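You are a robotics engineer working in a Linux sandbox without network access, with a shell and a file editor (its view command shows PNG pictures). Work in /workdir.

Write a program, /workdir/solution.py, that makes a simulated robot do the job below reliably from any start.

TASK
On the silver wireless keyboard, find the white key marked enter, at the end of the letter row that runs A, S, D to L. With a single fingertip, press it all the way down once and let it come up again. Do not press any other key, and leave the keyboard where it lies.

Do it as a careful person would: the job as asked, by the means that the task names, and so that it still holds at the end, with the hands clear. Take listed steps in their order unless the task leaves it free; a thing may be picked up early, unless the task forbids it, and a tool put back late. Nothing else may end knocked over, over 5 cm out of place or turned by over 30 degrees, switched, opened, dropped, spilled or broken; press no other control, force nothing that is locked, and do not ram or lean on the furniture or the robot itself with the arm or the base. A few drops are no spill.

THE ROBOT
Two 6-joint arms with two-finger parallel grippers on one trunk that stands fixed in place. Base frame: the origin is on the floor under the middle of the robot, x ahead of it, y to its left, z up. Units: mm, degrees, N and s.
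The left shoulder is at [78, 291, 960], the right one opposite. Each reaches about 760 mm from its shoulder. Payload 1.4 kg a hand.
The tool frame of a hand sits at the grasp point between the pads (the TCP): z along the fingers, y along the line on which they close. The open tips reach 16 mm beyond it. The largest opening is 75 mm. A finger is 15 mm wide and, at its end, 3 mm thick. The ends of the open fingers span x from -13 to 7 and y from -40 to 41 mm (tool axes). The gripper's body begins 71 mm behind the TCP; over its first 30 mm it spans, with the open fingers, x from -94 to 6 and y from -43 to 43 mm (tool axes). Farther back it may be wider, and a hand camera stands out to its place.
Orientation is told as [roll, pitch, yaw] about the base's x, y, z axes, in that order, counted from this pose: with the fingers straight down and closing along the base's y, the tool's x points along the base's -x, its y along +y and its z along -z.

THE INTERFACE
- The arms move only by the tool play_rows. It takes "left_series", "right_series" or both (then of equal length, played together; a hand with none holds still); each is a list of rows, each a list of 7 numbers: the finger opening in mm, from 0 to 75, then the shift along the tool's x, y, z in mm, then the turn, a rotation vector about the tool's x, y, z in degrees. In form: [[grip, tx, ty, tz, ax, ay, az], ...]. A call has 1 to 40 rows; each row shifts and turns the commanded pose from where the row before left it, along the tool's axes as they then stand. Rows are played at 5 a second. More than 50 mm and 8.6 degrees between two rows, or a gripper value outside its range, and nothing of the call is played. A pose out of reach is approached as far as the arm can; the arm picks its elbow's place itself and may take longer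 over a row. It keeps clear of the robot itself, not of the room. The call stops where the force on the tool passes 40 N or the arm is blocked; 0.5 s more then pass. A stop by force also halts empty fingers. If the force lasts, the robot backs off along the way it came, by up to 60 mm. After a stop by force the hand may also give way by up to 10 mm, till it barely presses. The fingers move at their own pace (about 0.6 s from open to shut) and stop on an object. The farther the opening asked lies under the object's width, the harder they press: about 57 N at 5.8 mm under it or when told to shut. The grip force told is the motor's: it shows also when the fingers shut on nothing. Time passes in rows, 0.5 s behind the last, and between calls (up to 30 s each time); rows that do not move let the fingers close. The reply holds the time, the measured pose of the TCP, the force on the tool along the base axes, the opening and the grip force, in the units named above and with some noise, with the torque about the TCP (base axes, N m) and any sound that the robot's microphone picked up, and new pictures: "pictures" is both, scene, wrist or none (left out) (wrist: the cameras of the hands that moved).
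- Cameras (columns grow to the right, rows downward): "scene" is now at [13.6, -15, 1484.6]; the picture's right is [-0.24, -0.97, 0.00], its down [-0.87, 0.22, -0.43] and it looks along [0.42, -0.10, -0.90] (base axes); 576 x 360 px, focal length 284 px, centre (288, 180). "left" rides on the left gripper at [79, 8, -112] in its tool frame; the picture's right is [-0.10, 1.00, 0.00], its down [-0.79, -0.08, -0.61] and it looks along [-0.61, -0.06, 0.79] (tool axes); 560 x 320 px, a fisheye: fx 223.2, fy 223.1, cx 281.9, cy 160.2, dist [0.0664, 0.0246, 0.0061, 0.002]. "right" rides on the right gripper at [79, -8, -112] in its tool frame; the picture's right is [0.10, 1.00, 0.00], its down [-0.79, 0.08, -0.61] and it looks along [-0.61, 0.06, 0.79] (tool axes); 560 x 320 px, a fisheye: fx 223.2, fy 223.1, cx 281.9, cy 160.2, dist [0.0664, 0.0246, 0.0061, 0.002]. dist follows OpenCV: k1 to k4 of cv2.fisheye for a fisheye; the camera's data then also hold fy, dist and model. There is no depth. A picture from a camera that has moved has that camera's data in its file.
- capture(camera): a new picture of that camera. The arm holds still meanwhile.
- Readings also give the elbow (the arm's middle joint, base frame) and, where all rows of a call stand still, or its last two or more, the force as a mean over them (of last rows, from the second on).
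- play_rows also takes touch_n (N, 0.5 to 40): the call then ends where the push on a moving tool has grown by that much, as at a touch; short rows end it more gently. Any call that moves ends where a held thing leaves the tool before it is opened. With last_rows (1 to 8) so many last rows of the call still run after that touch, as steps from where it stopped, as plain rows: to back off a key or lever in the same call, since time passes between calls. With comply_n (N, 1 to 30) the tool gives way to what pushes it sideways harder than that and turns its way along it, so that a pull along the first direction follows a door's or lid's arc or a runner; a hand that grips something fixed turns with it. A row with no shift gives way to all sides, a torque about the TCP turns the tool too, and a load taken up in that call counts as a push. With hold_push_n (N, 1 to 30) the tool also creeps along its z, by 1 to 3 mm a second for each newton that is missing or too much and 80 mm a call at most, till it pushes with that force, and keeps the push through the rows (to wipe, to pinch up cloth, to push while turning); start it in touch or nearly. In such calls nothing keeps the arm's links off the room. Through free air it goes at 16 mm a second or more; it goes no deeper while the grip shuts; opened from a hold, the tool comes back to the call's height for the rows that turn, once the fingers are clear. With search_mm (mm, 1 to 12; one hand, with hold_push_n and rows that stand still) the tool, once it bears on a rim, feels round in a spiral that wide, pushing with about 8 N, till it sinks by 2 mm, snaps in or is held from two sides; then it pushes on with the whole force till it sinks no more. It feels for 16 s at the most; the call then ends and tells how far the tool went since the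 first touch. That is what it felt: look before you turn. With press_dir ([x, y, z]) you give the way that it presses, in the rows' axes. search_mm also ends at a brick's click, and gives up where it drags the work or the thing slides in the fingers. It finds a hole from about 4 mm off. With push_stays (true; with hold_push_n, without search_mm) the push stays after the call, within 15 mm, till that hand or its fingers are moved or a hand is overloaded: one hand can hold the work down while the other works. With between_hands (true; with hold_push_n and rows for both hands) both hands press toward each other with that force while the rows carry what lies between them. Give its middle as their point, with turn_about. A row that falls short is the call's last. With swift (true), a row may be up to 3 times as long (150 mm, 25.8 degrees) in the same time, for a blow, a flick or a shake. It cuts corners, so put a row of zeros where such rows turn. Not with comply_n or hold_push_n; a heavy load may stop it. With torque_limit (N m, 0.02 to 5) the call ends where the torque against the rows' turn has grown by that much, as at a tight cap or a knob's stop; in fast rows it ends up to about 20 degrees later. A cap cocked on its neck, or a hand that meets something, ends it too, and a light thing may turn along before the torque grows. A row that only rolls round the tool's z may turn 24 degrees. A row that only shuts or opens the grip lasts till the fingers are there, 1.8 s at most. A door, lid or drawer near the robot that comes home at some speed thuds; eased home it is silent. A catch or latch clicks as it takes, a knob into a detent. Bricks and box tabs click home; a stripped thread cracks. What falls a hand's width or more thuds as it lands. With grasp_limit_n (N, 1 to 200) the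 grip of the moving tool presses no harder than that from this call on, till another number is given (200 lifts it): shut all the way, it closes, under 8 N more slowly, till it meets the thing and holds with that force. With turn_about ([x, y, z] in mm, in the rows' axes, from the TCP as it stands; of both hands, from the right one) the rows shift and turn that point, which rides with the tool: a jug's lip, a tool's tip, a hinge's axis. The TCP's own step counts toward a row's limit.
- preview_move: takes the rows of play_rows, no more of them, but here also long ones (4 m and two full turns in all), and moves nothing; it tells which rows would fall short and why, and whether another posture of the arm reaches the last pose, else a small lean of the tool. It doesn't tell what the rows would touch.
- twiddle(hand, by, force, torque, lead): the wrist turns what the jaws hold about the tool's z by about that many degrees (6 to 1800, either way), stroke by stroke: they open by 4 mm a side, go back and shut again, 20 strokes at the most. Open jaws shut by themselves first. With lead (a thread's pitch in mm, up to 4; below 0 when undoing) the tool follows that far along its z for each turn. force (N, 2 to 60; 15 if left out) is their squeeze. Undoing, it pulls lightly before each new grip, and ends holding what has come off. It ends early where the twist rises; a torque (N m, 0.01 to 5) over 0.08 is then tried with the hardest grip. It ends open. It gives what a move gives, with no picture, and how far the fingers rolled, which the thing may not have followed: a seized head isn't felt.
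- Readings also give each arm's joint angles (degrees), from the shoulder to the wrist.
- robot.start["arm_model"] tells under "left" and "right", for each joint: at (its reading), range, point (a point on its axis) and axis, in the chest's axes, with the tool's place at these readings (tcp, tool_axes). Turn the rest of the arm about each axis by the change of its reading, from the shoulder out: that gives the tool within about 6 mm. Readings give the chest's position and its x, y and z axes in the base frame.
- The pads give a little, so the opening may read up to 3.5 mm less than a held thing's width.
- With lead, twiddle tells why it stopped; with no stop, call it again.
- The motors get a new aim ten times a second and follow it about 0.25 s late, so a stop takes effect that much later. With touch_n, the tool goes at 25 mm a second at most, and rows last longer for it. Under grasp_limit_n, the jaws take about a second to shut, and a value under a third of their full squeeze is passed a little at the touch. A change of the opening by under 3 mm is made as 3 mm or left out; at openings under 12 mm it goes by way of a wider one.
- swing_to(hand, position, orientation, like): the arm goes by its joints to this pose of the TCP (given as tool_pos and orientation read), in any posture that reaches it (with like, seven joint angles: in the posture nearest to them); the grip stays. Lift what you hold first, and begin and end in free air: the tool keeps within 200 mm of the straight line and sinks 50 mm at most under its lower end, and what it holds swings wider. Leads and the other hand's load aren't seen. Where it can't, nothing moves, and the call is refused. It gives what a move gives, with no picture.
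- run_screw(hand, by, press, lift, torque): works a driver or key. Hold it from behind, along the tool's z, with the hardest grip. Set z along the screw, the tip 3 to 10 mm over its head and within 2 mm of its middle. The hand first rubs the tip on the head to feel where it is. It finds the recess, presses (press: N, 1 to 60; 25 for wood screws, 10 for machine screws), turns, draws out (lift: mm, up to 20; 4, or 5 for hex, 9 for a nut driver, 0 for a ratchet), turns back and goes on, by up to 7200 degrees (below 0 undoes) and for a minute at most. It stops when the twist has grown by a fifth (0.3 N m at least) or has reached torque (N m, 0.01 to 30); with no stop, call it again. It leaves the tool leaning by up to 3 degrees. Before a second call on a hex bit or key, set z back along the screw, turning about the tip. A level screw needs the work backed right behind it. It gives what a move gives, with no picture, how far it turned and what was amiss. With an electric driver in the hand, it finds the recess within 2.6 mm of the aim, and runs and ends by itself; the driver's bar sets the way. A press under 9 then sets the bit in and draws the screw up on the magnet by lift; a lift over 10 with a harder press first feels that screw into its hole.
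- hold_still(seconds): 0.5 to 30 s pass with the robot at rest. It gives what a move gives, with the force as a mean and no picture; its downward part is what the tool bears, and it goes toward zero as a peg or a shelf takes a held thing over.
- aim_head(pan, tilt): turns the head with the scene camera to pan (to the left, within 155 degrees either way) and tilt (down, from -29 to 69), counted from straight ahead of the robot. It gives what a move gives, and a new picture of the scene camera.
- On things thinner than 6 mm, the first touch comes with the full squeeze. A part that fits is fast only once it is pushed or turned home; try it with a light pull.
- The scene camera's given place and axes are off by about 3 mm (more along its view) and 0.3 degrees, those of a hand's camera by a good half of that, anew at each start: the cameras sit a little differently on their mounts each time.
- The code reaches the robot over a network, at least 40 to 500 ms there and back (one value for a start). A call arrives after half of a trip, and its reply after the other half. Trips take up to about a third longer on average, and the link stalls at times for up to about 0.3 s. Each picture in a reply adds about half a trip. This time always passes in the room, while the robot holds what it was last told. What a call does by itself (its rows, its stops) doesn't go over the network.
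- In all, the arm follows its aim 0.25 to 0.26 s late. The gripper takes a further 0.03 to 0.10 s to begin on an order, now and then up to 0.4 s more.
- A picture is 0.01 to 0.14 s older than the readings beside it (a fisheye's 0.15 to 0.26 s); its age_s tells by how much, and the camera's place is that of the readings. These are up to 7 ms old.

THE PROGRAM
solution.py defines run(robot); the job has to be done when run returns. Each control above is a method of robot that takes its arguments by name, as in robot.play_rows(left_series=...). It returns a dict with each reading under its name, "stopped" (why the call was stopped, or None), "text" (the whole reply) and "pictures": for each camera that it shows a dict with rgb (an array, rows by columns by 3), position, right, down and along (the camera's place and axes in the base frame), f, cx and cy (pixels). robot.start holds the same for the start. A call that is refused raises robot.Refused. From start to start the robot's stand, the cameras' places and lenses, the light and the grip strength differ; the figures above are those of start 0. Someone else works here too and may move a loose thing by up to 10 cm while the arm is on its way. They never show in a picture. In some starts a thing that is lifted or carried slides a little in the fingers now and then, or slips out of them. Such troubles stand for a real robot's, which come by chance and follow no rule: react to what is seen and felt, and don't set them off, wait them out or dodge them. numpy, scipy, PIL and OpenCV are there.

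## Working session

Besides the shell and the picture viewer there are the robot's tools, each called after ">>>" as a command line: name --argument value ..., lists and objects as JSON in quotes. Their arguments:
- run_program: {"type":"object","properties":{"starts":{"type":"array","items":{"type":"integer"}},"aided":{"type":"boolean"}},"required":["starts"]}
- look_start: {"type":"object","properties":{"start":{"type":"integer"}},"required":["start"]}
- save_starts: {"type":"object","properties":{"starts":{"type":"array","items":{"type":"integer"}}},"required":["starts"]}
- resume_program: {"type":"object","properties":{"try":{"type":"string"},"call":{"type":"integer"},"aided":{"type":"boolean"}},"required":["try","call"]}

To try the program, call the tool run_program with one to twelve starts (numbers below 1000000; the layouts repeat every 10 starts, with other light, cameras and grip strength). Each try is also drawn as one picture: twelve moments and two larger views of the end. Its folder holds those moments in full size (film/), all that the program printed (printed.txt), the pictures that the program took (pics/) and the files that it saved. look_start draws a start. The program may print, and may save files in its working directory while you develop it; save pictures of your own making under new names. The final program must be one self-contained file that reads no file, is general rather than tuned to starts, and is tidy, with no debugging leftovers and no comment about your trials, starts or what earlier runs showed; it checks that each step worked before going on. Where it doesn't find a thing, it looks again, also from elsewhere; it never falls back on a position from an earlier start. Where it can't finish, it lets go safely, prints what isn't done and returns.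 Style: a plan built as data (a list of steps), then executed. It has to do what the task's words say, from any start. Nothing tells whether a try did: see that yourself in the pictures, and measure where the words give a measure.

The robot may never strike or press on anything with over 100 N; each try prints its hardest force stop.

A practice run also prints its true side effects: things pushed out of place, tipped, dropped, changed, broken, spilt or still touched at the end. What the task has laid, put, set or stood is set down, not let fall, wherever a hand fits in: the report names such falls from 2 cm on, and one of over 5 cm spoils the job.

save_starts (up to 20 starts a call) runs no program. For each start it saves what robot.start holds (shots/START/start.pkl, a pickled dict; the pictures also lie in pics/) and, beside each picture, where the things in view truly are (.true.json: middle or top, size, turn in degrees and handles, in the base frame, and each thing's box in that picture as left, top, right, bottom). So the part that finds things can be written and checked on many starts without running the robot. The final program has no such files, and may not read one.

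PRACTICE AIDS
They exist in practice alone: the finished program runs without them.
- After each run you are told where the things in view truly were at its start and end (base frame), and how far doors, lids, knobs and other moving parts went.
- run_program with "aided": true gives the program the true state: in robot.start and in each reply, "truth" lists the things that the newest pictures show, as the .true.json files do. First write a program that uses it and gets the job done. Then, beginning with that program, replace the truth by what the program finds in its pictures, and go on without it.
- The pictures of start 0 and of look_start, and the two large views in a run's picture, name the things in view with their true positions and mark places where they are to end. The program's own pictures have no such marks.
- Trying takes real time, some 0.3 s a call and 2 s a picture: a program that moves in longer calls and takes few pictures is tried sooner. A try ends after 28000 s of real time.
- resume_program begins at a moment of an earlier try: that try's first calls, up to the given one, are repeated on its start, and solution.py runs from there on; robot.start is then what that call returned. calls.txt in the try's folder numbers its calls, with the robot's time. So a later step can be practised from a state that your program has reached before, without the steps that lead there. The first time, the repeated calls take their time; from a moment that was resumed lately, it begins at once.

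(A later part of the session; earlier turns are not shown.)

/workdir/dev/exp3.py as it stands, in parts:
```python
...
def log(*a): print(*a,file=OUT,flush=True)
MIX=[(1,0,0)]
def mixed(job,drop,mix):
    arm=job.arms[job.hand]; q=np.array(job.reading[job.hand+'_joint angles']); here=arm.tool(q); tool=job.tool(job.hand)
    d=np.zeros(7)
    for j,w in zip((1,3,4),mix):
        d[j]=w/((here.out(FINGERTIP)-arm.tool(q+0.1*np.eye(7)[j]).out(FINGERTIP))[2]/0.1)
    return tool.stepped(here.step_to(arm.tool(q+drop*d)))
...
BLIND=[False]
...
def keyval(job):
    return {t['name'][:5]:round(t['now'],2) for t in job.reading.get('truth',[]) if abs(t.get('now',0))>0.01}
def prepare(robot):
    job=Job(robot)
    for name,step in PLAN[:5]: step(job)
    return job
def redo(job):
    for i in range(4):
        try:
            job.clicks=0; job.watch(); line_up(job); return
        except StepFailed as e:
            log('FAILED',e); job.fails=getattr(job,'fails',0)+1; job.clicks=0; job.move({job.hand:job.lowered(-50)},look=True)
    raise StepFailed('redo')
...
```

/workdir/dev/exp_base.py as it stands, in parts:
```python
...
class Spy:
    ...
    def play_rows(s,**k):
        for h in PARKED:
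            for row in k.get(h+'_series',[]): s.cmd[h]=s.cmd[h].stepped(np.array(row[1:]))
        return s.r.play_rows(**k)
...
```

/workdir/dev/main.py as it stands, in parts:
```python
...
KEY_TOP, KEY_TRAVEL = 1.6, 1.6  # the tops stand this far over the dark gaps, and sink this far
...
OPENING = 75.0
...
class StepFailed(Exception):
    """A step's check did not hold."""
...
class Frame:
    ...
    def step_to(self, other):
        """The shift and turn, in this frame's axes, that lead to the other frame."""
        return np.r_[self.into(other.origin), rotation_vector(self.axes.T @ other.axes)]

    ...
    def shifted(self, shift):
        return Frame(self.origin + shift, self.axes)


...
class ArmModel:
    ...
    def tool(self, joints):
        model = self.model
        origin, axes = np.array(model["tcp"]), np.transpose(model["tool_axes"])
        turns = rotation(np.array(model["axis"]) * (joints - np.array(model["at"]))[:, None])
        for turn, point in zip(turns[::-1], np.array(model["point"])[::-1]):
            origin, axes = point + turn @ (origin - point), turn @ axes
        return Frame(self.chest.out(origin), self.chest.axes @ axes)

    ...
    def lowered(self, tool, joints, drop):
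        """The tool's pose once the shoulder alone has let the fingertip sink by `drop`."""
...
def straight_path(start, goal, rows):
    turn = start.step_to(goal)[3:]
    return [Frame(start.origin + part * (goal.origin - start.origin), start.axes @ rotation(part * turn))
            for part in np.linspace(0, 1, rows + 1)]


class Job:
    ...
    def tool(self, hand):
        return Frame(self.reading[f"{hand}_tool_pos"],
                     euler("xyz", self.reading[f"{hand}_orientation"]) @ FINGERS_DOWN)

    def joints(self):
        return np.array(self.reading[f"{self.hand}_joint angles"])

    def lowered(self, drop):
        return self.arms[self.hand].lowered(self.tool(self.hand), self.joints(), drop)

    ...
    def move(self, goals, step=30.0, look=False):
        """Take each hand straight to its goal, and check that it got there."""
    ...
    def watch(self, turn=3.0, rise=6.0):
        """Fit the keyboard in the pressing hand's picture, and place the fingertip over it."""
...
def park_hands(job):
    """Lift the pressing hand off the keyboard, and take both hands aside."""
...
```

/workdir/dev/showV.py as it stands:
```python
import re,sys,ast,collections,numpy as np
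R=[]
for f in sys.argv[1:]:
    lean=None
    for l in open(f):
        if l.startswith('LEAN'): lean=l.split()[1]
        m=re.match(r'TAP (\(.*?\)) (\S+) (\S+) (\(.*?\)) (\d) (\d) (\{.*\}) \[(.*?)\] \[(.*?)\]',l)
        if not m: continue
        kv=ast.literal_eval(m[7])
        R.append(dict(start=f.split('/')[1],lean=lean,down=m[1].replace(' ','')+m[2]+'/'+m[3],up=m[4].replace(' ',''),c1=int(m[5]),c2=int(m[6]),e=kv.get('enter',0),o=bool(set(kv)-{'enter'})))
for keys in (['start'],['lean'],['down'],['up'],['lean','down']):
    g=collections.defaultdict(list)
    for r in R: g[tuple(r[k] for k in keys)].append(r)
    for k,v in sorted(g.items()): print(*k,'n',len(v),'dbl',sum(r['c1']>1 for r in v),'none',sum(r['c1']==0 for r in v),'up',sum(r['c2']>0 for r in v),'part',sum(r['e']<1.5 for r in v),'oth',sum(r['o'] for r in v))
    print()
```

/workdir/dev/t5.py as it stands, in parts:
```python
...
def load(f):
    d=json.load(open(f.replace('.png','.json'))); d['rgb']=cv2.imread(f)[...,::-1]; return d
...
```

>>> run_program --starts '[107,127,103,113,143,147]' --aided true

```text
start 107: the program ran to its end; ended at 1106 s after 559 calls; force stops 1, the hardest at 40 N; side effects: kb enter is still touched; picture: runs/018_start107/film.png
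truly, at the start (base frame, mm): enter key middle [627.0, -15.0, 749.0], slid to -0.0 (shut 0.0, open 2.0); forward arrow key middle [589.0, -27.0, 746.0], slid to -0.0 (shut 0.0, open 2.0); down arrow key middle [589.0, -7.0, 746.0], slid to -0.0 (shut 0.0, open 2.0); alt key middle [589.0, 193.0, 746.0], slid to -0.0 (shut 0.0, open 2.0); space key middle [589.0, 100.0, 746.0], slid to -0.0 (shut 0.0, open 2.0); up arrow key middle [608.0, -20.0, 748.0], slid to -0.0 (shut 0.0, open 2.0); control key middle [589.0, 222.0, 746.0], slid to -0.0 (shut 0.0, open 2.0); slash key middle [608.0, 7.0, 748.0], slid to -0.0 (shut 0.0, open 2.0); shift key middle [608.0, 214.0, 748.0], slid to -0.0 (shut 0.0, open 2.0); full stop key middle [608.0, 27.0, 748.0], slid to -0.0 (shut 0.0, open 2.0); caps key middle [627.0, 219.0, 749.0], slid to -0.0 (shut 0.0, open 2.0); close bracket key middle [645.0, -22.0, 750.0], slid to -0.0 (shut 0.0, open 2.0); open bracket key middle [645.0, 2.0, 750.0], slid to -0.0 (shut 0.0, open 2.0); tab key middle [645.0, 222.0, 750.0], slid to -0.0 (shut 0.0, open 2.0); backspace key middle [664.0, -17.0, 752.0], slid to -0.0 (shut 0.0, open 2.0); wireless keyboard middle [640.0, 100.0, 747.0], turned -90.0 degrees
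truly, at the end (base frame, mm): enter key middle [632.0, -13.0, 747.0], slid to 1.6 (shut 0.0, open 2.0); close bracket key middle [651.0, -20.0, 750.0], slid to -0.0 (shut 0.0, open 2.0); backspace key middle [669.0, -14.0, 752.0], slid to -0.0 (shut 0.0, open 2.0); open bracket key middle [651.0, 5.0, 750.0], slid to -0.0 (shut 0.0, open 2.0); print key middle [685.0, -4.0, 753.0], slid to -0.0 (shut 0.0, open 2.0); delete key middle [685.0, -24.0, 753.0], slid to -0.0 (shut 0.0, open 2.0); equals key middle [669.0, 15.0, 752.0], slid to -0.0 (shut 0.0, open 2.0); function eleven key middle [685.0, 15.0, 753.0], slid to -0.0 (shut 0.0, open 2.0); letter p key middle [650.0, 24.0, 750.0], slid to -0.0 (shut 0.0, open 2.0); semicolon key middle [632.0, 19.0, 749.0], slid to -0.0 (shut 0.0, open 2.0); up arrow key middle [614.0, -18.0, 748.0], slid to -0.0 (shut 0.0, open 2.0); dash key middle [669.0, 34.0, 752.0], slid to -0.0 (shut 0.0, open 2.0); slash key middle [613.0, 9.0, 748.0], slid to -0.0 (shut 0.0, open 2.0); function ten key middle [684.0, 35.0, 753.0], slid to -0.0 (shut 0.0, open 2.0); letter o key middle [650.0, 44.0, 750.0], slid to -0.0 (shut 0.0, open 2.0); letter l key middle [631.0, 39.0, 749.0], slid to -0.0 (shut 0.0, open 2.0)
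truly, parts that move: enter key slides from 0 (shut) to 2 (open) mm: -0 at the start, -0 to 1.6 on the way, 1.6 at the end; forward arrow key slides from 0 (shut) to 2 (open) mm: -0 at the start, -0 to -0 on the way, -0 at the end; down arrow key slides from 0 (shut) to 2 (open) mm: -0 at the start, -0 to -0 on the way, -0 at the end; alt key slides from 0 (shut) to 2 (open) mm: -0 at the start, -0 to -0 on the way, -0 at the end; space key slides from 0 (shut) to 2 (open) mm: -0 at the start, -0 to -0 on the way, -0 at the end; up arrow key slides from 0 (shut) to 2 (open) mm: -0 at the start, -0 to -0 on the way, -0 at the end; control key slides from 0 (shut) to 2 (open) mm: -0 at the start, -0 to -0 on the way, -0 at the end; slash key slides from 0 (shut) to 2 (open) mm: -0 at the start, -0 to -0 on the way, -0 at the end
enter key seen at [623. -12. 756.]
pressing with the right hand, leaning 40 degrees
pressing with the right hand, leaning 40 degrees
pressing with the right hand, leaning 32 degrees
pressing with the right hand, leaning 40 degrees
pressing with the right hand, leaning 32 degrees
the arm was stopped: stopped in row 13 (right hand): the force on the tool passed its limit at 40 N (the readings are from after the stop); the commanded pose is now the measured one

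start 127: the program ran to its end; ended at 1038 s after 588 calls; force stops 1, the hardest at 40 N; side effects: kb enter is still touched; picture: runs/018_start127/film.png
truly, at the start (base frame, mm): enter key middle [627.0, -15.0, 749.0], slid to -0.0 (shut 0.0, open 2.0); space key middle [589.0, 100.0, 746.0], slid to -0.0 (shut 0.0, open 2.0); alt key middle [589.0, 193.0, 746.0], slid to -0.0 (shut 0.0, open 2.0); letter v key middle [608.0, 124.0, 748.0], slid to -0.0 (shut 0.0, open 2.0); control key middle [589.0, 222.0, 746.0], slid to -0.0 (shut 0.0, open 2.0); letter c key middle [608.0, 144.0, 748.0], slid to -0.0 (shut 0.0, open 2.0); letter b key middle [608.0, 105.0, 748.0], slid to -0.0 (shut 0.0, open 2.0); letter x key middle [608.0, 163.0, 748.0], slid to -0.0 (shut 0.0, open 2.0); letter n key middle [608.0, 85.0, 748.0], slid to -0.0 (shut 0.0, open 2.0); letter z key middle [608.0, 183.0, 748.0], slid to -0.0 (shut 0.0, open 2.0); letter m key middle [608.0, 66.0, 748.0], slid to -0.0 (shut 0.0, open 2.0); shift key middle [608.0, 214.0, 748.0], slid to -0.0 (shut 0.0, open 2.0); comma key middle [608.0, 46.0, 748.0], slid to -0.0 (shut 0.0, open 2.0); letter f key middle [627.0, 134.0, 749.0], slid to -0.0 (shut 0.0, open 2.0); letter g key middle [627.0, 114.0, 749.0], slid to -0.0 (shut 0.0, open 2.0); letter d key middle [627.0, 153.0, 749.0], slid to -0.0 (shut 0.0, open 2.0)
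truly, at the end (base frame, mm): enter key middle [638.0, -11.0, 747.0], slid to 1.6 (shut 0.0, open 2.0); close bracket key middle [656.0, -18.0, 750.0], slid to -0.0 (shut 0.0, open 2.0); backspace key middle [675.0, -12.0, 752.0], slid to -0.0 (shut 0.0, open 2.0); open bracket key middle [655.0, 7.0, 750.0], slid to -0.0 (shut 0.0, open 2.0); print key middle [690.0, -2.0, 753.0], slid to -0.0 (shut 0.0, open 2.0); delete key middle [691.0, -21.0, 753.0], slid to -0.0 (shut 0.0, open 2.0); equals key middle [674.0, 17.0, 752.0], slid to -0.0 (shut 0.0, open 2.0); function eleven key middle [689.0, 18.0, 753.0], slid to -0.0 (shut 0.0, open 2.0); letter p key middle [655.0, 26.0, 750.0], slid to -0.0 (shut 0.0, open 2.0); semicolon key middle [636.0, 21.0, 749.0], slid to -0.0 (shut 0.0, open 2.0); up arrow key middle [619.0, -17.0, 748.0], slid to -0.0 (shut 0.0, open 2.0); dash key middle [673.0, 37.0, 752.0], slid to -0.0 (shut 0.0, open 2.0); slash key middle [618.0, 10.0, 748.0], slid to -0.0 (shut 0.0, open 2.0); function ten key middle [689.0, 37.0, 753.0], slid to -0.0 (shut 0.0, open 2.0); letter o key middle [654.0, 46.0, 750.0], slid to -0.0 (shut 0.0, open 2.0); letter l key middle [636.0, 40.0, 749.0], slid to -0.0 (shut 0.0, open 2.0)
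truly, parts that move: enter key slides from 0 (shut) to 2 (open) mm: -0 at the start, -0 to 1.6 on the way, 1.6 at the end; space key slides from 0 (shut) to 2 (open) mm: -0 at the start, -0 to -0 on the way, -0 at the end; alt key slides from 0 (shut) to 2 (open) mm: -0 at the start, -0 to -0 on the way, -0 at the end; letter v key slides from 0 (shut) to 2 (open) mm: -0 at the start, -0 to -0 on the way, -0 at the end; control key slides from 0 (shut) to 2 (open) mm: -0 at the start, -0 to -0 on the way, -0 at the end; letter c key slides from 0 (shut) to 2 (open) mm: -0 at the start, -0 to -0 on the way, -0 at the end; letter b key slides from 0 (shut) to 2 (open) mm: -0 at the start, -0 to -0 on the way, -0 at the end; letter x key slides from 0 (shut) to 2 (open) mm: -0 at the start, -0 to -0 on the way, -0 at the end
enter key seen at [618. -10. 750.]
pressing with the right hand, leaning 40 degrees
pressing with the right hand, leaning 40 degrees
pressing with the right hand, leaning 32 degrees
pressing with the right hand, leaning 40 degrees
pressing with the right hand, leaning 32 degrees
the arm was stopped: stopped in row 13 (right hand): the force on the tool passed its limit at 40 N (the readings are from after the stop); the commanded pose is now the measured one

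start 103: the program ran to its end; ended at 362 s after 223 calls; force stops 0; side effects: none; picture: runs/018_start103/film.png
truly, at the start (base frame, mm): enter key middle [627.0, -15.0, 749.0], slid to -0.0 (shut 0.0, open 2.0); space key middle [589.0, 100.0, 746.0], slid to -0.0 (shut 0.0, open 2.0); back arrow key middle [589.0, 12.0, 746.0], slid to -0.0 (shut 0.0, open 2.0); alt key middle [589.0, 193.0, 746.0], slid to -0.0 (shut 0.0, open 2.0); letter v key middle [608.0, 124.0, 748.0], slid to -0.0 (shut 0.0, open 2.0); up arrow key middle [608.0, -20.0, 748.0], slid to -0.0 (shut 0.0, open 2.0); control key middle [589.0, 222.0, 746.0], slid to -0.0 (shut 0.0, open 2.0); shift key middle [608.0, 214.0, 748.0], slid to -0.0 (shut 0.0, open 2.0); close bracket key middle [645.0, -22.0, 750.0], slid to -0.0 (shut 0.0, open 2.0)
truly, at the end (base frame, mm): enter key middle [629.0, -14.0, 749.0], slid to -0.0 (shut 0.0, open 2.0); print key middle [681.0, -6.0, 753.0], slid to -0.0 (shut 0.0, open 2.0); backspace key middle [666.0, -16.0, 752.0], slid to -0.0 (shut 0.0, open 2.0); delete key middle [681.0, -26.0, 753.0], slid to -0.0 (shut 0.0, open 2.0); equals key middle [666.0, 13.0, 752.0], slid to -0.0 (shut 0.0, open 2.0); function eleven key middle [681.0, 13.0, 753.0], slid to -0.0 (shut 0.0, open 2.0); open bracket key middle [647.0, 3.0, 750.0], slid to -0.0 (shut 0.0, open 2.0); close bracket key middle [647.0, -21.0, 750.0], slid to -0.0 (shut 0.0, open 2.0); letter p key middle [647.0, 23.0, 750.0], slid to -0.0 (shut 0.0, open 2.0); dash key middle [665.0, 32.0, 752.0], slid to -0.0 (shut 0.0, open 2.0); function ten key middle [681.0, 33.0, 753.0], slid to -0.0 (shut 0.0, open 2.0); semicolon key middle [628.0, 18.0, 749.0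], slid to -0.0 (shut 0.0, open 2.0); letter o key middle [647.0, 42.0, 750.0], slid to -0.0 (shut 0.0, open 2.0); number zero key middle [665.0, 52.0, 752.0], slid to -0.0 (shut 0.0, open 2.0); function nine key middle [681.0, 52.0, 753.0], slid to -0.0 (shut 0.0, open 2.0); letter l key middle [628.0, 37.0, 749.0], slid to -0.0 (shut 0.0, open 2.0)
truly, parts that move: enter key slides from 0 (shut) to 2 (open) mm: -0 at the start, -0 to 1.6 on the way, -0 at the end; space key slides from 0 (shut) to 2 (open) mm: -0 at the start, -0 to -0 on the way, -0 at the end; back arrow key slides from 0 (shut) to 2 (open) mm: -0 at the start, -0 to -0 on the way, -0 at the end; alt key slides from 0 (shut) to 2 (open) mm: -0 at the start, -0 to -0 on the way, -0 at the end; letter v key slides from 0 (shut) to 2 (open) mm: -0 at the start, -0 to -0 on the way, -0 at the end; up arrow key slides from 0 (shut) to 2 (open) mm: -0 at the start, -0 to -0 on the way, -0 at the end; control key slides from 0 (shut) to 2 (open) mm: -0 at the start, -0 to -0 on the way, -0 at the end; shift key slides from 0 (shut) to 2 (open) mm: -0 at the start, -0 to -0 on the way, -0 at the end
enter key seen at [619.  -4. 764.]
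pressing with the right hand, leaning 40 degrees
pressing with the right hand, leaning 40 degrees
the enter key is out of reach

start 113: the program ran to its end; ended at 404 s after 203 calls; force stops 0; side effects: none; picture: runs/018_start113/film.png
truly, at the start (base frame, mm): enter key middle [627.0, -15.0, 749.0], slid to -0.0 (shut 0.0, open 2.0); alt key middle [589.0, 193.0, 746.0], slid to -0.0 (shut 0.0, open 2.0); control key middle [589.0, 222.0, 746.0], slid to -0.0 (shut 0.0, open 2.0); space key middle [589.0, 100.0, 746.0], slid to -0.0 (shut 0.0, open 2.0); letter z key middle [608.0, 183.0, 748.0], slid to -0.0 (shut 0.0, open 2.0); letter x key middle [608.0, 163.0, 748.0], slid to -0.0 (shut 0.0, open 2.0); letter c key middle [608.0, 144.0, 748.0], slid to -0.0 (shut 0.0, open 2.0); shift key middle [608.0, 214.0, 748.0], slid to -0.0 (shut 0.0, open 2.0); letter v key middle [608.0, 124.0, 748.0], slid to -0.0 (shut 0.0, open 2.0); letter b key middle [608.0, 105.0, 748.0], slid to -0.0 (shut 0.0, open 2.0); letter n key middle [608.0, 85.0, 748.0], slid to -0.0 (shut 0.0, open 2.0); letter s key middle [627.0, 173.0, 749.0], slid to -0.0 (shut 0.0, open 2.0); letter a key middle [627.0, 192.0, 749.0], slid to -0.0 (shut 0.0, open 2.0); letter d key middle [627.0, 153.0, 749.0], slid to -0.0 (shut 0.0, open 2.0); letter f key middle [627.0, 134.0, 749.0], slid to -0.0 (shut 0.0, open 2.0); caps key middle [627.0, 219.0, 749.0], slid to -0.0 (shut 0.0, open 2.0)
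truly, at the end (base frame, mm): enter key middle [628.0, -14.0, 749.0], slid to -0.0 (shut 0.0, open 2.0); print key middle [680.0, -7.0, 753.0], slid to -0.0 (shut 0.0, open 2.0); backspace key middle [665.0, -17.0, 752.0], slid to -0.0 (shut 0.0, open 2.0); equals key middle [665.0, 12.0, 752.0], slid to -0.0 (shut 0.0, open 2.0); function eleven key middle [680.0, 13.0, 753.0], slid to -0.0 (shut 0.0, open 2.0); delete key middle [680.0, -26.0, 753.0], slid to -0.0 (shut 0.0, open 2.0); open bracket key middle [646.0, 3.0, 750.0], slid to -0.0 (shut 0.0, open 2.0); close bracket key middle [646.0, -22.0, 750.0], slid to -0.0 (shut 0.0, open 2.0); letter p key middle [646.0, 22.0, 750.0], slid to -0.0 (shut 0.0, open 2.0); dash key middle [665.0, 32.0, 752.0], slid to -0.0 (shut 0.0, open 2.0); function ten key middle [680.0, 32.0, 753.0], slid to -0.0 (shut 0.0, open 2.0); semicolon key middle [627.0, 17.0, 749.0], slid to -0.0 (shut 0.0, open 2.0); letter o key middle [646.0, 42.0, 750.0], slid to -0.0 (shut 0.0, open 2.0); number zero key middle [665.0, 51.0, 752.0], slid to -0.0 (shut 0.0, open 2.0); function nine key middle [680.0, 52.0, 753.0], slid to -0.0 (shut 0.0, open 2.0); letter l key middle [627.0, 37.0, 749.0], slid to -0.0 (shut 0.0, open 2.0)
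truly, parts that move: enter key slides from 0 (shut) to 2 (open) mm: -0 at the start, -0 to 1.6 on the way, -0 at the end; alt key slides from 0 (shut) to 2 (open) mm: -0 at the start, -0 to -0 on the way, -0 at the end; control key slides from 0 (shut) to 2 (open) mm: -0 at the start, -0 to -0 on the way, -0 at the end; space key slides from 0 (shut) to 2 (open) mm: -0 at the start, -0 to -0 on the way, -0 at the end; letter z key slides from 0 (shut) to 2 (open) mm: -0 at the start, -0 to -0 on the way, -0 at the end; letter x key slides from 0 (shut) to 2 (open) mm: -0 at the start, -0 to -0 on the way, -0 at the end; letter c key slides from 0 (shut) to 2 (open) mm: -0 at the start, -0 to -0 on the way, -0 at the end; shift key slides from 0 (shut) to 2 (open) mm: -0 at the start, -0 to -0 on the way, -0 at the end
enter key seen at [626. -10. 750.]
pressing with the right hand, leaning 40 degrees
pressing with the right hand, leaning 40 degrees
the enter key is out of reach

start 143: the program ran to its end; ended at 333 s after 204 calls; force stops 0; side effects: none; picture: runs/018_start143/film.png
truly, at the start (base frame, mm): enter key middle [627.0, -15.0, 749.0], slid to -0.0 (shut 0.0, open 2.0); forward arrow key middle [589.0, -27.0, 746.0], slid to -0.0 (shut 0.0, open 2.0); down arrow key middle [589.0, -7.0, 746.0], slid to -0.0 (shut 0.0, open 2.0); up arrow key middle [608.0, -20.0, 748.0], slid to -0.0 (shut 0.0, open 2.0); back arrow key middle [589.0, 12.0, 746.0], slid to -0.0 (shut 0.0, open 2.0); slash key middle [608.0, 7.0, 748.0], slid to -0.0 (shut 0.0, open 2.0); space key middle [589.0, 100.0, 746.0], slid to -0.0 (shut 0.0, open 2.0); alt key middle [589.0, 193.0, 746.0], slid to -0.0 (shut 0.0, open 2.0); full stop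 key middle [608.0, 27.0, 748.0], slid to -0.0 (shut 0.0, open 2.0); control key middle [589.0, 222.0, 746.0], slid to -0.0 (shut 0.0, open 2.0); letter v key middle [608.0, 124.0, 748.0], slid to -0.0 (shut 0.0, open 2.0); letter c key middle [608.0, 144.0, 748.0], slid to -0.0 (shut 0.0, open 2.0); close bracket key middle [645.0, -22.0, 750.0], slid to -0.0 (shut 0.0, open 2.0); letter b key middle [608.0, 105.0, 748.0], slid to -0.0 (shut 0.0, open 2.0); letter x key middle [608.0, 163.0, 748.0], slid to -0.0 (shut 0.0, open 2.0); letter n key middle [608.0, 85.0, 748.0], slid to -0.0 (shut 0.0, open 2.0)
truly, at the end (base frame, mm): enter key middle [629.0, -14.0, 749.0], slid to -0.0 (shut 0.0, open 2.0); backspace key middle [666.0, -16.0, 752.0], slid to -0.0 (shut 0.0, open 2.0); print key middle [682.0, -6.0, 753.0], slid to -0.0 (shut 0.0, open 2.0); delete key middle [682.0, -26.0, 753.0], slid to -0.0 (shut 0.0, open 2.0); equals key middle [666.0, 13.0, 752.0], slid to -0.0 (shut 0.0, open 2.0); function eleven key middle [682.0, 13.0, 753.0], slid to -0.0 (shut 0.0, open 2.0); close bracket key middle [648.0, -21.0, 750.0], slid to -0.0 (shut 0.0, open 2.0); open bracket key middle [648.0, 3.0, 750.0], slid to -0.0 (shut 0.0, open 2.0); letter p key middle [648.0, 23.0, 750.0], slid to -0.0 (shut 0.0, open 2.0); dash key middle [666.0, 33.0, 752.0], slid to -0.0 (shut 0.0, open 2.0); function ten key middle [682.0, 33.0, 753.0], slid to -0.0 (shut 0.0, open 2.0); semicolon key middle [629.0, 18.0, 749.0], slid to -0.0 (shut 0.0, open 2.0); letter o key middle [647.0, 42.0, 750.0], slid to -0.0 (shut 0.0, open 2.0); number zero key middle [666.0, 52.0, 752.0], slid to -0.0 (shut 0.0, open 2.0); function nine key middle [681.0, 52.0, 753.0], slid to -0.0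 (shut 0.0, open 2.0); up arrow key middle [611.0, -19.0, 748.0], slid to -0.0 (shut 0.0, open 2.0)
truly, parts that move: enter key slides from 0 (shut) to 2 (open) mm: -0 at the start, -0 to 1.6 on the way, -0 at the end; forward arrow key slides from 0 (shut) to 2 (open) mm: -0 at the start, -0 to -0 on the way, -0 at the end; down arrow key slides from 0 (shut) to 2 (open) mm: -0 at the start, -0 to -0 on the way, -0 at the end; up arrow key slides from 0 (shut) to 2 (open) mm: -0 at the start, -0 to -0 on the way, -0 at the end; back arrow key slides from 0 (shut) to 2 (open) mm: -0 at the start, -0 to -0 on the way, -0 at the end; slash key slides from 0 (shut) to 2 (open) mm: -0 at the start, -0 to -0 on the way, -0 at the end; space key slides from 0 (shut) to 2 (open) mm: -0 at the start, -0 to -0 on the way, -0 at the end; alt key slides from 0 (shut) to 2 (open) mm: -0 at the start, -0 to -0 on the way, -0 at the end
enter key seen at [636. -14. 750.]
pressing with the right hand, leaning 40 degrees
pressing with the right hand, leaning 40 degrees
the enter key is out of reach

start 147: the program ran to its end; ended at 853 s after 476 calls; force stops 0; side effects: none; picture: runs/018_start147/film.png
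truly, at the start (base frame, mm): enter key middle [627.0, -15.0, 749.0], slid to -0.0 (shut 0.0, open 2.0); forward arrow key middle [589.0, -27.0, 746.0], slid to -0.0 (shut 0.0, open 2.0); down arrow key middle [589.0, -7.0, 746.0], slid to -0.0 (shut 0.0, open 2.0); up arrow key middle [608.0, -20.0, 748.0], slid to -0.0 (shut 0.0, open 2.0); space key middle [589.0, 100.0, 746.0], slid to -0.0 (shut 0.0, open 2.0); close bracket key middle [645.0, -22.0, 750.0], slid to -0.0 (shut 0.0, open 2.0); alt key middle [589.0, 193.0, 746.0], slid to -0.0 (shut 0.0, open 2.0); control key middle [589.0, 222.0, 746.0], slid to -0.0 (shut 0.0, open 2.0); backspace key middle [664.0, -17.0, 752.0], slid to -0.0 (shut 0.0, open 2.0)
truly, at the end (base frame, mm): enter key middle [642.0, -9.0, 749.0], slid to -0.0 (shut 0.0, open 2.0); backspace key middle [679.0, -10.0, 752.0], slid to -0.0 (shut 0.0, open 2.0); print key middle [694.0, 1.0, 753.0], slid to -0.0 (shut 0.0, open 2.0); delete key middle [695.0, -19.0, 753.0], slid to -0.0 (shut 0.0, open 2.0); equals key middle [678.0, 19.0, 752.0], slid to -0.0 (shut 0.0, open 2.0); function eleven key middle [693.0, 20.0, 753.0], slid to -0.0 (shut 0.0, open 2.0); open bracket key middle [659.0, 9.0, 750.0], slid to -0.0 (shut 0.0, open 2.0); close bracket key middle [661.0, -16.0, 750.0], slid to -0.0 (shut 0.0, open 2.0); letter p key middle [658.0, 28.0, 750.0], slid to -0.0 (shut 0.0, open 2.0); dash key middle [677.0, 39.0, 752.0], slid to -0.0 (shut 0.0, open 2.0); function ten key middle [692.0, 40.0, 753.0], slid to -0.0 (shut 0.0, open 2.0); semicolon key middle [640.0, 22.0, 749.0], slid to -0.0 (shut 0.0, open 2.0); letter o key middle [657.0, 48.0, 750.0], slid to -0.0 (shut 0.0, open 2.0); number zero key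 middle [676.0, 58.0, 752.0], slid to -0.0 (shut 0.0, open 2.0); function nine key middle [691.0, 59.0, 753.0], slid to -0.0 (shut 0.0, open 2.0); up arrow key middle [623.0, -15.0, 748.0], slid to -0.0 (shut 0.0, open 2.0)
truly, parts that move: enter key slides from 0 (shut) to 2 (open) mm: -0 at the start, -0 to 1.6 on the way, -0 at the end; forward arrow key slides from 0 (shut) to 2 (open) mm: -0 at the start, -0 to -0 on the way, -0 at the end; down arrow key slides from 0 (shut) to 2 (open) mm: -0 at the start, -0 to -0 on the way, -0 at the end; up arrow key slides from 0 (shut) to 2 (open) mm: -0 at the start, -0 to -0 on the way, -0 at the end; space key slides from 0 (shut) to 2 (open) mm: -0 at the start, -0 to -0 on the way, -0 at the end; close bracket key slides from 0 (shut) to 2 (open) mm: -0 at the start, -0 to -0 on the way, -0 at the end; alt key slides from 0 (shut) to 2 (open) mm: -0 at the start, -0 to -0 on the way, -0 at the end; control key slides from 0 (shut) to 2 (open) mm: -0 at the start, -0 to -0 on the way, -0 at the end
enter key seen at [627. -12. 756.]
pressing with the right hand, leaning 40 degrees
pressing with the right hand, leaning 40 degrees
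pressing with the right hand, leaning 32 degrees
pressing with the right hand, leaning 40 degrees
the enter key is out of reach
```

```bash
cd /workdir; python3 dev/showV.py runs/018*/exp.txt; for s in 107 127; do echo; grep LEAN runs/018_start$s/exp.txt; tail -5 runs/018_start$s/exp.txt; done; grep -c FAILED runs/018*/exp.txt
```

```text
018_start103 n 24 dbl 0 none 0 up 0 part 0 oth 0
018_start107 n 74 dbl 15 none 1 up 5 part 2 oth 0
018_start113 n 24 dbl 0 none 0 up 0 part 0 oth 0
018_start127 n 87 dbl 37 none 0 up 10 part 7 oth 0
018_start143 n 24 dbl 0 none 0 up 0 part 0 oth 0
018_start147 n 72 dbl 12 none 0 up 9 part 1 oth 0

32 n 89 dbl 51 none 1 up 7 part 10 oth 0
40 n 216 dbl 13 none 0 up 17 part 0 oth 0

(0.8,0.1,0.1)2/15 n 77 dbl 20 none 1 up 6 part 7 oth 0
(0.8,0.2,0)2/15 n 78 dbl 16 none 0 up 6 part 3 oth 0
(0.9,0.1,0)2/15 n 72 dbl 10 none 0 up 3 part 0 oth 0
(1,0,0)2/15 n 78 dbl 18 none 0 up 9 part 0 oth 0

(0.15,0.6,0.25) n 102 dbl 23 none 0 up 9 part 2 oth 0
(0.3,0.3,0.4) n 101 dbl 21 none 0 up 9 part 3 oth 0
(0.4,0.45,0.15) n 102 dbl 20 none 1 up 6 part 5 oth 0

32 (0.8,0.1,0.1)2/15 n 23 dbl 19 none 1 up 2 part 7 oth 0
32 (0.8,0.2,0)2/15 n 24 dbl 16 none 0 up 1 part 3 oth 0
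32 (0.9,0.1,0)2/15 n 18 dbl 6 none 0 up 1 part 0 oth 0
32 (1,0,0)2/15 n 24 dbl 10 none 0 up 3 part 0 oth 0
40 (0.8,0.1,0.1)2/15 n 54 dbl 1 none 0 up 4 part 0 oth 0
40 (0.8,0.2,0)2/15 n 54 dbl 0 none 0 up 5 part 0 oth 0
40 (0.9,0.1,0)2/15 n 54 dbl 4 none 0 up 2 part 0 oth 0
40 (1,0,0)2/15 n 54 dbl 8 none 0 up 6 part 0 oth 0


LEAN 40 [23.9 62.1  0.  65.6 10.8 98.2 99.5]
LEAN 32 [ 23.1  75.2   0.   33.5  39.6  95.9 100.4]
LEAN 40 [24.1 63.9  0.  62.3 11.7 98.2 99.1]
LEAN 32 [23.2 81.5  0.  20.2 47.4 95.7 99.9]
TAP (0.8, 0.2, 0) 2 15 (0.15, 0.6, 0.25) 1 0 {'enter': 1.6} [-2.3  5.8 15.6] [ 0.5 -1.7 -5.5]
TAP (0.8, 0.2, 0) 2 15 (0.3, 0.3, 0.4) 1 0 {'enter': 1.6} [-0.9  7.9 14.2] [ 0.9  1.1 -5.2]
LEAN 32 [23.2 81.5  0.  20.2 47.4 95.7 99.9]
TAP (0.8, 0.1, 0.1) 2 15 (0.4, 0.45, 0.15) 0 0 {} [-0.4  4.3  7.3] [ 3.8 -4.9 -7.4]
TAP (0.8, 0.1, 0.1) 2 15 (0.15, 0.6, 0.25) 3 0 {'enter': 1.6} [-1.8  8.7 16. ] [ 4.1 -4.9 -9.2]

LEAN 40 [ 23.9  62.4   0.   64.8  11.   98.3 100. ]
LEAN 32 [ 23.1  77.4   0.   28.9  42.   96.  100.4]
LEAN 40 [24.  64.5  0.  59.8 14.2 98.3 99. ]
LEAN 32 [23.1 83.5  0.  17.7 47.7 95.6 99.6]
TAP (0.8, 0.2, 0) 2 15 (0.15, 0.6, 0.25) 4 0 {'enter': 1.6} [-0.7  5.7 14. ] [ 0.3 -0.1 -3.7]
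TAP (0.8, 0.2, 0) 2 15 (0.3, 0.3, 0.4) 1 0 {'enter': 1.6} [-0.7  3.7  9.7] [ 0.2 -0.8 -3.9]
TAP (0.8, 0.1, 0.1) 2 15 (0.4, 0.45, 0.15) 2 0 {'enter': 1.6} [-1.1  4.7 11.1] [ 1.7 -3.8 -3.8]
TAP (0.8, 0.1, 0.1) 2 15 (0.15, 0.6, 0.25) 2 0 {} [-0.3  5.9  7.4] [1.2 1.5 1.3]
TAP (0.8, 0.1, 0.1) 2 15 (0.3, 0.3, 0.4) 2 0 {} [-0.9  7.2 13.4] [ 2.7 -1.3 -2.3]
runs/018_start103/exp.txt:0
runs/018_start107/exp.txt:0
runs/018_start113/exp.txt:0
runs/018_start127/exp.txt:3
runs/018_start143/exp.txt:0
runs/018_start147/exp.txt:1
```

```bash
cd /workdir; cat dev/showR.py; python3 - <<'E'
import pickle,numpy as np,glob
np.set_printoptions(precision=2,suppress=True,linewidth=200)
R=pickle.load(open(glob.glob('runs/015_start107/**/R.pkl',recursive=True)[0],'rb'))
for tag in ('sh0.05','roll1','sh0.1touch'):
    rs=[r for r in R if r[0]==tag]
    print(tag)
    for j in (0,1,3,4,5): print(j,' '.join('%.1f'%r[2][j] for r in rs))
    for j in range(3): print('xyz'[j],' '.join('%.1f'%(r[3][j]-rs[0][3][j]) for r in rs))
E
```

```text
import pickle,numpy as np,itertools,sys
R=pickle.load(open(sys.argv[1],'rb'))
for tag,g in itertools.groupby(R,key=lambda r:r[0]):
    g=list(g); e=np.array([r[2]-r[1] for r in g]); q=np.array([r[2] for r in g])
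    print(tag)
    for n,j in (('sh',1),('el',3),('wr',4)): print('  ',n,' '.join(f'{int(round(v*10))}' for v in (e if n!='sh' else q)[:,j]))
sh0.05
0 0.1 0.1 0.1 0.1 0.1 0.1 0.1 0.1 0.2 0.1 0.1 0.1 0.1 0.1 0.0 0.1 0.1 0.1 0.1 0.2 0.1 0.1 0.1 0.1 0.1 0.1 0.1 0.1 0.1 0.2 0.2 0.1 0.1 0.1 0.1 0.1
1 -0.6 -0.6 -0.6 -0.6 -0.6 -0.6 -0.6 -0.6 -0.6 -0.6 -0.6 -0.6 -0.6 -0.6 -0.6 -0.6 -0.6 -0.6 -0.6 -0.6 -0.6 -0.6 -0.6 -0.6 -0.6 -0.6 -0.6 -0.6 -0.6 -0.6 -0.6 -0.6 -0.6 -0.6 -0.6 -0.6
3 0.3 0.4 0.4 0.4 0.4 0.3 0.3 0.3 0.3 0.3 0.3 0.3 0.4 0.4 0.9 0.9 0.9 0.9 0.9 0.8 0.8 0.8 0.8 0.7 0.7 0.7 0.2 0.2 0.1 0.2 0.2 0.2 0.2 0.2 0.0 0.0
4 -0.4 -0.4 -0.5 -0.5 -0.6 -0.1 -0.1 -0.1 -0.1 -0.1 -0.1 -0.2 -0.5 -0.5 -0.8 -0.8 -0.8 -0.8 -0.8 -0.8 -0.8 -0.8 -0.8 -0.8 -0.7 -0.7 -0.2 -0.2 -0.2 -0.6 -0.6 -0.6 -0.6 -0.5 -0.2 -0.2
5 0.1 0.1 0.1 0.1 0.1 0.1 0.1 0.1 0.1 0.1 0.1 0.1 0.1 0.1 0.1 0.1 0.1 0.1 0.1 0.1 0.1 0.1 0.1 0.1 0.1 0.1 0.1 0.1 0.1 0.1 0.1 0.1 0.1 0.1 0.1 0.1
x 0.0 0.0 0.2 0.1 0.3 -0.9 -0.8 -0.8 -1.0 -0.7 -0.6 -0.6 -0.4 -0.5 -0.8 -0.9 -0.8 -0.9 -0.9 -1.4 -0.8 -0.9 -0.9 -0.8 -0.8 -0.8 -0.3 -0.3 -0.2 0.5 0.5 0.7 0.7 0.6 0.5 0.5
y 0.0 0.2 0.3 0.3 0.4 0.0 0.0 0.0 0.4 -0.2 -0.1 0.0 0.5 0.5 -0.5 0.0 -0.2 -0.2 -0.2 0.6 -0.1 0.3 0.3 0.2 0.1 0.1 0.8 0.8 0.8 1.4 1.4 0.9 0.9 0.9 0.3 0.4
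z 0.0 0.1 0.3 0.3 0.4 -1.1 -1.0 -1.0 -1.3 -1.0 -1.0 -0.9 -0.4 -0.5 -2.9 -2.6 -2.7 -2.7 -2.7 -3.3 -2.7 -2.6 -2.5 -2.1 -2.0 -2.0 0.1 0.2 0.3 1.2 1.2 1.2 1.2 1.1 1.5 1.6
roll1
0 0.1 0.1 0.1 0.1 0.1 0.1 0.1 0.1 0.1 0.1 0.1 0.0 0.1 0.1 0.2 0.1 0.1 0.1
1 -0.6 -0.6 -0.6 -0.6 -0.6 -0.6 -0.7 -0.7 -0.6 -0.7 -0.7 -0.6 -0.7 -0.7 -0.7 -0.7 -0.7 -0.7
3 0.0 0.0 0.0 0.0 0.0 -0.2 -0.1 -0.1 -0.2 -0.1 -0.1 -0.1 -0.1 -0.1 -0.1 -0.1 -0.1 -0.1
4 -0.4 -0.3 -0.3 -0.2 -0.1 0.3 0.0 -0.2 0.0 0.0 0.0 -0.1 -0.1 -0.1 -0.1 -0.1 -0.1 -0.1
5 0.1 0.2 0.2 0.2 0.2 0.2 0.2 0.2 0.2 0.2 0.2 0.2 0.2 0.2 0.2 0.2 0.2 0.2
x 0.0 0.2 0.7 1.0 1.1 1.5 2.7 3.6 3.9 3.6 3.2 3.1 2.0 1.6 1.0 0.7 0.2 -0.7
y 0.0 0.0 0.3 0.2 0.4 0.0 0.4 0.3 0.1 0.2 0.2 -1.0 0.2 0.1 0.5 0.0 0.2 -0.1
z 0.0 0.2 0.8 1.2 1.7 2.2 3.6 4.6 4.8 4.6 4.2 3.2 3.2 2.5 2.3 1.3 0.8 0.2
sh0.1touch
0 0.1 0.2 0.1 0.1 0.1 0.1 0.1 0.1 0.1 0.1 0.1 0.1 0.1 0.2 0.2 0.2 0.2 0.2
1 -0.9 -0.9 -0.9 -0.9 -0.9 -0.9 -0.9 -0.8 -0.8 -0.8 -0.8 -0.8 -0.8 -0.8 -0.8 -0.8 -0.8 -0.9
3 0.8 0.7 0.7 0.7 0.7 0.7 0.7 0.6 0.6 0.5 0.5 0.5 0.3 0.3 0.2 0.2 0.4 0.4
4 -0.8 -0.8 -0.6 -0.6 -0.7 -0.7 -0.7 -0.4 -0.4 -0.4 -0.4 -0.4 -0.2 -0.3 -0.2 -0.2 -0.6 -0.6
5 0.2 0.2 0.2 0.2 0.2 0.2 0.2 0.2 0.2 0.2 0.2 0.2 0.2 0.2 0.2 0.2 0.3 0.3
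x 0.0 -0.2 -0.2 0.0 -0.1 0.0 0.6 -0.4 -0.3 -0.1 -0.4 -0.2 0.6 0.4 0.4 0.5 0.8 0.9
y 0.0 0.6 0.1 -0.1 0.0 -0.2 -0.4 -0.5 -0.3 -0.6 0.4 0.1 0.1 0.8 0.7 0.7 1.2 1.0
z 0.0 0.1 0.0 0.0 -0.1 -0.1 -0.1 -1.0 -0.9 -0.8 -1.1 -0.9 0.6 1.0 1.0 1.2 1.4 1.9
```

```bash
cd /workdir; cat > dev/exp4.py <<'E'

def raw(job,path,**kw):
    rows=[[OPENING,*a.step_to(b).tolist()] for a,b in zip(path,path[1:]+path[-1:]*2)]
    job.reading=r=job.robot.play_rows(**{job.hand+'_series':rows},**kw)
    if r['stopped']: raise StepFailed('stopped '+r['stopped'][:60])
    return str(r.get('heard')).count('click')
def two(job,step,ot,lift):
    depth=job.tip[2]+KEY_TRAVEL+ot; t0=job.tip.copy()
    c1=raw(job,[job.lowered(d) for d in np.linspace(0,depth,round(depth/step)+1)])
    job.watch(); kv=keyval(job); t1=job.tip.copy(); tool=job.tool(job.hand)
    mix,rate=lift; n=max(1,int(np.ceil(56/rate))); kw=dict(swift=True) if rate>48 else {}
    if mix=='up': path=[tool.shifted([0,0,rate*i]) for i in range(n+1)]
    elif mix=='back':
        d=np.array([0,0,1.])-tool.axes[:,2]; d/=np.linalg.norm(d); path=[tool.shifted(d*rate*i) for i in range(n+1)]
    else: path=[mixed(job,-rate*i,mix) for i in range(n+1)]
    end=job.lowered(-ot-50); low=job.lowered(-ot-22)
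    path+=path[-1:]+straight_path(path[-1],end,3)[1:]+straight_path(end,low,3)[1:]
    c2=raw(job,path,**kw); job.clicks=0
    log('TAP',MIX[0],step,ot,lift,c1,c2,kv,t0,t1)
E
cat > dev/e16.py <<'E'
def run(robot):
    job=prepare(robot); rng=np.random.default_rng(int(abs(robot.start['left_tool_pos'][0])*10))
    E=(0.4,0.45,0.15); U=[(E,28),(E,12),(E,80),('up',45),('back',45),((0.8,0.2,0),80),((0,0,1),14)]
    log('LEAN',40,job.joints())
    try:
        for k in range(15):
            MIX[0]=(.8,.2,0); job.watch(); BLIND[0]=True
            for m in rng.permutation(len(U)):
                redo(job); two(job,2,15,U[m])
            BLIND[0]=False; job.clicks=0; job.move({job.hand:job.lowered(3)},look=True)
    except (StepFailed,robot.Refused) as e: print(e); return
    BLIND[0]=False; MIX[0]=(1,0,0); park_hands(job)
E
sed -i 's/(\\S+) (\\S+) (\\(.\*?\\)) (\\d)/(\\S+) (\\S+) (\\(.*?\\)) (\\d)/' dev/showV.py
cat dev/main.py dev/exp3.py dev/exp4.py dev/e16.py > solution.py; python3 -c "import ast;ast.parse(open('solution.py').read())"
```

```text
(no output)
```

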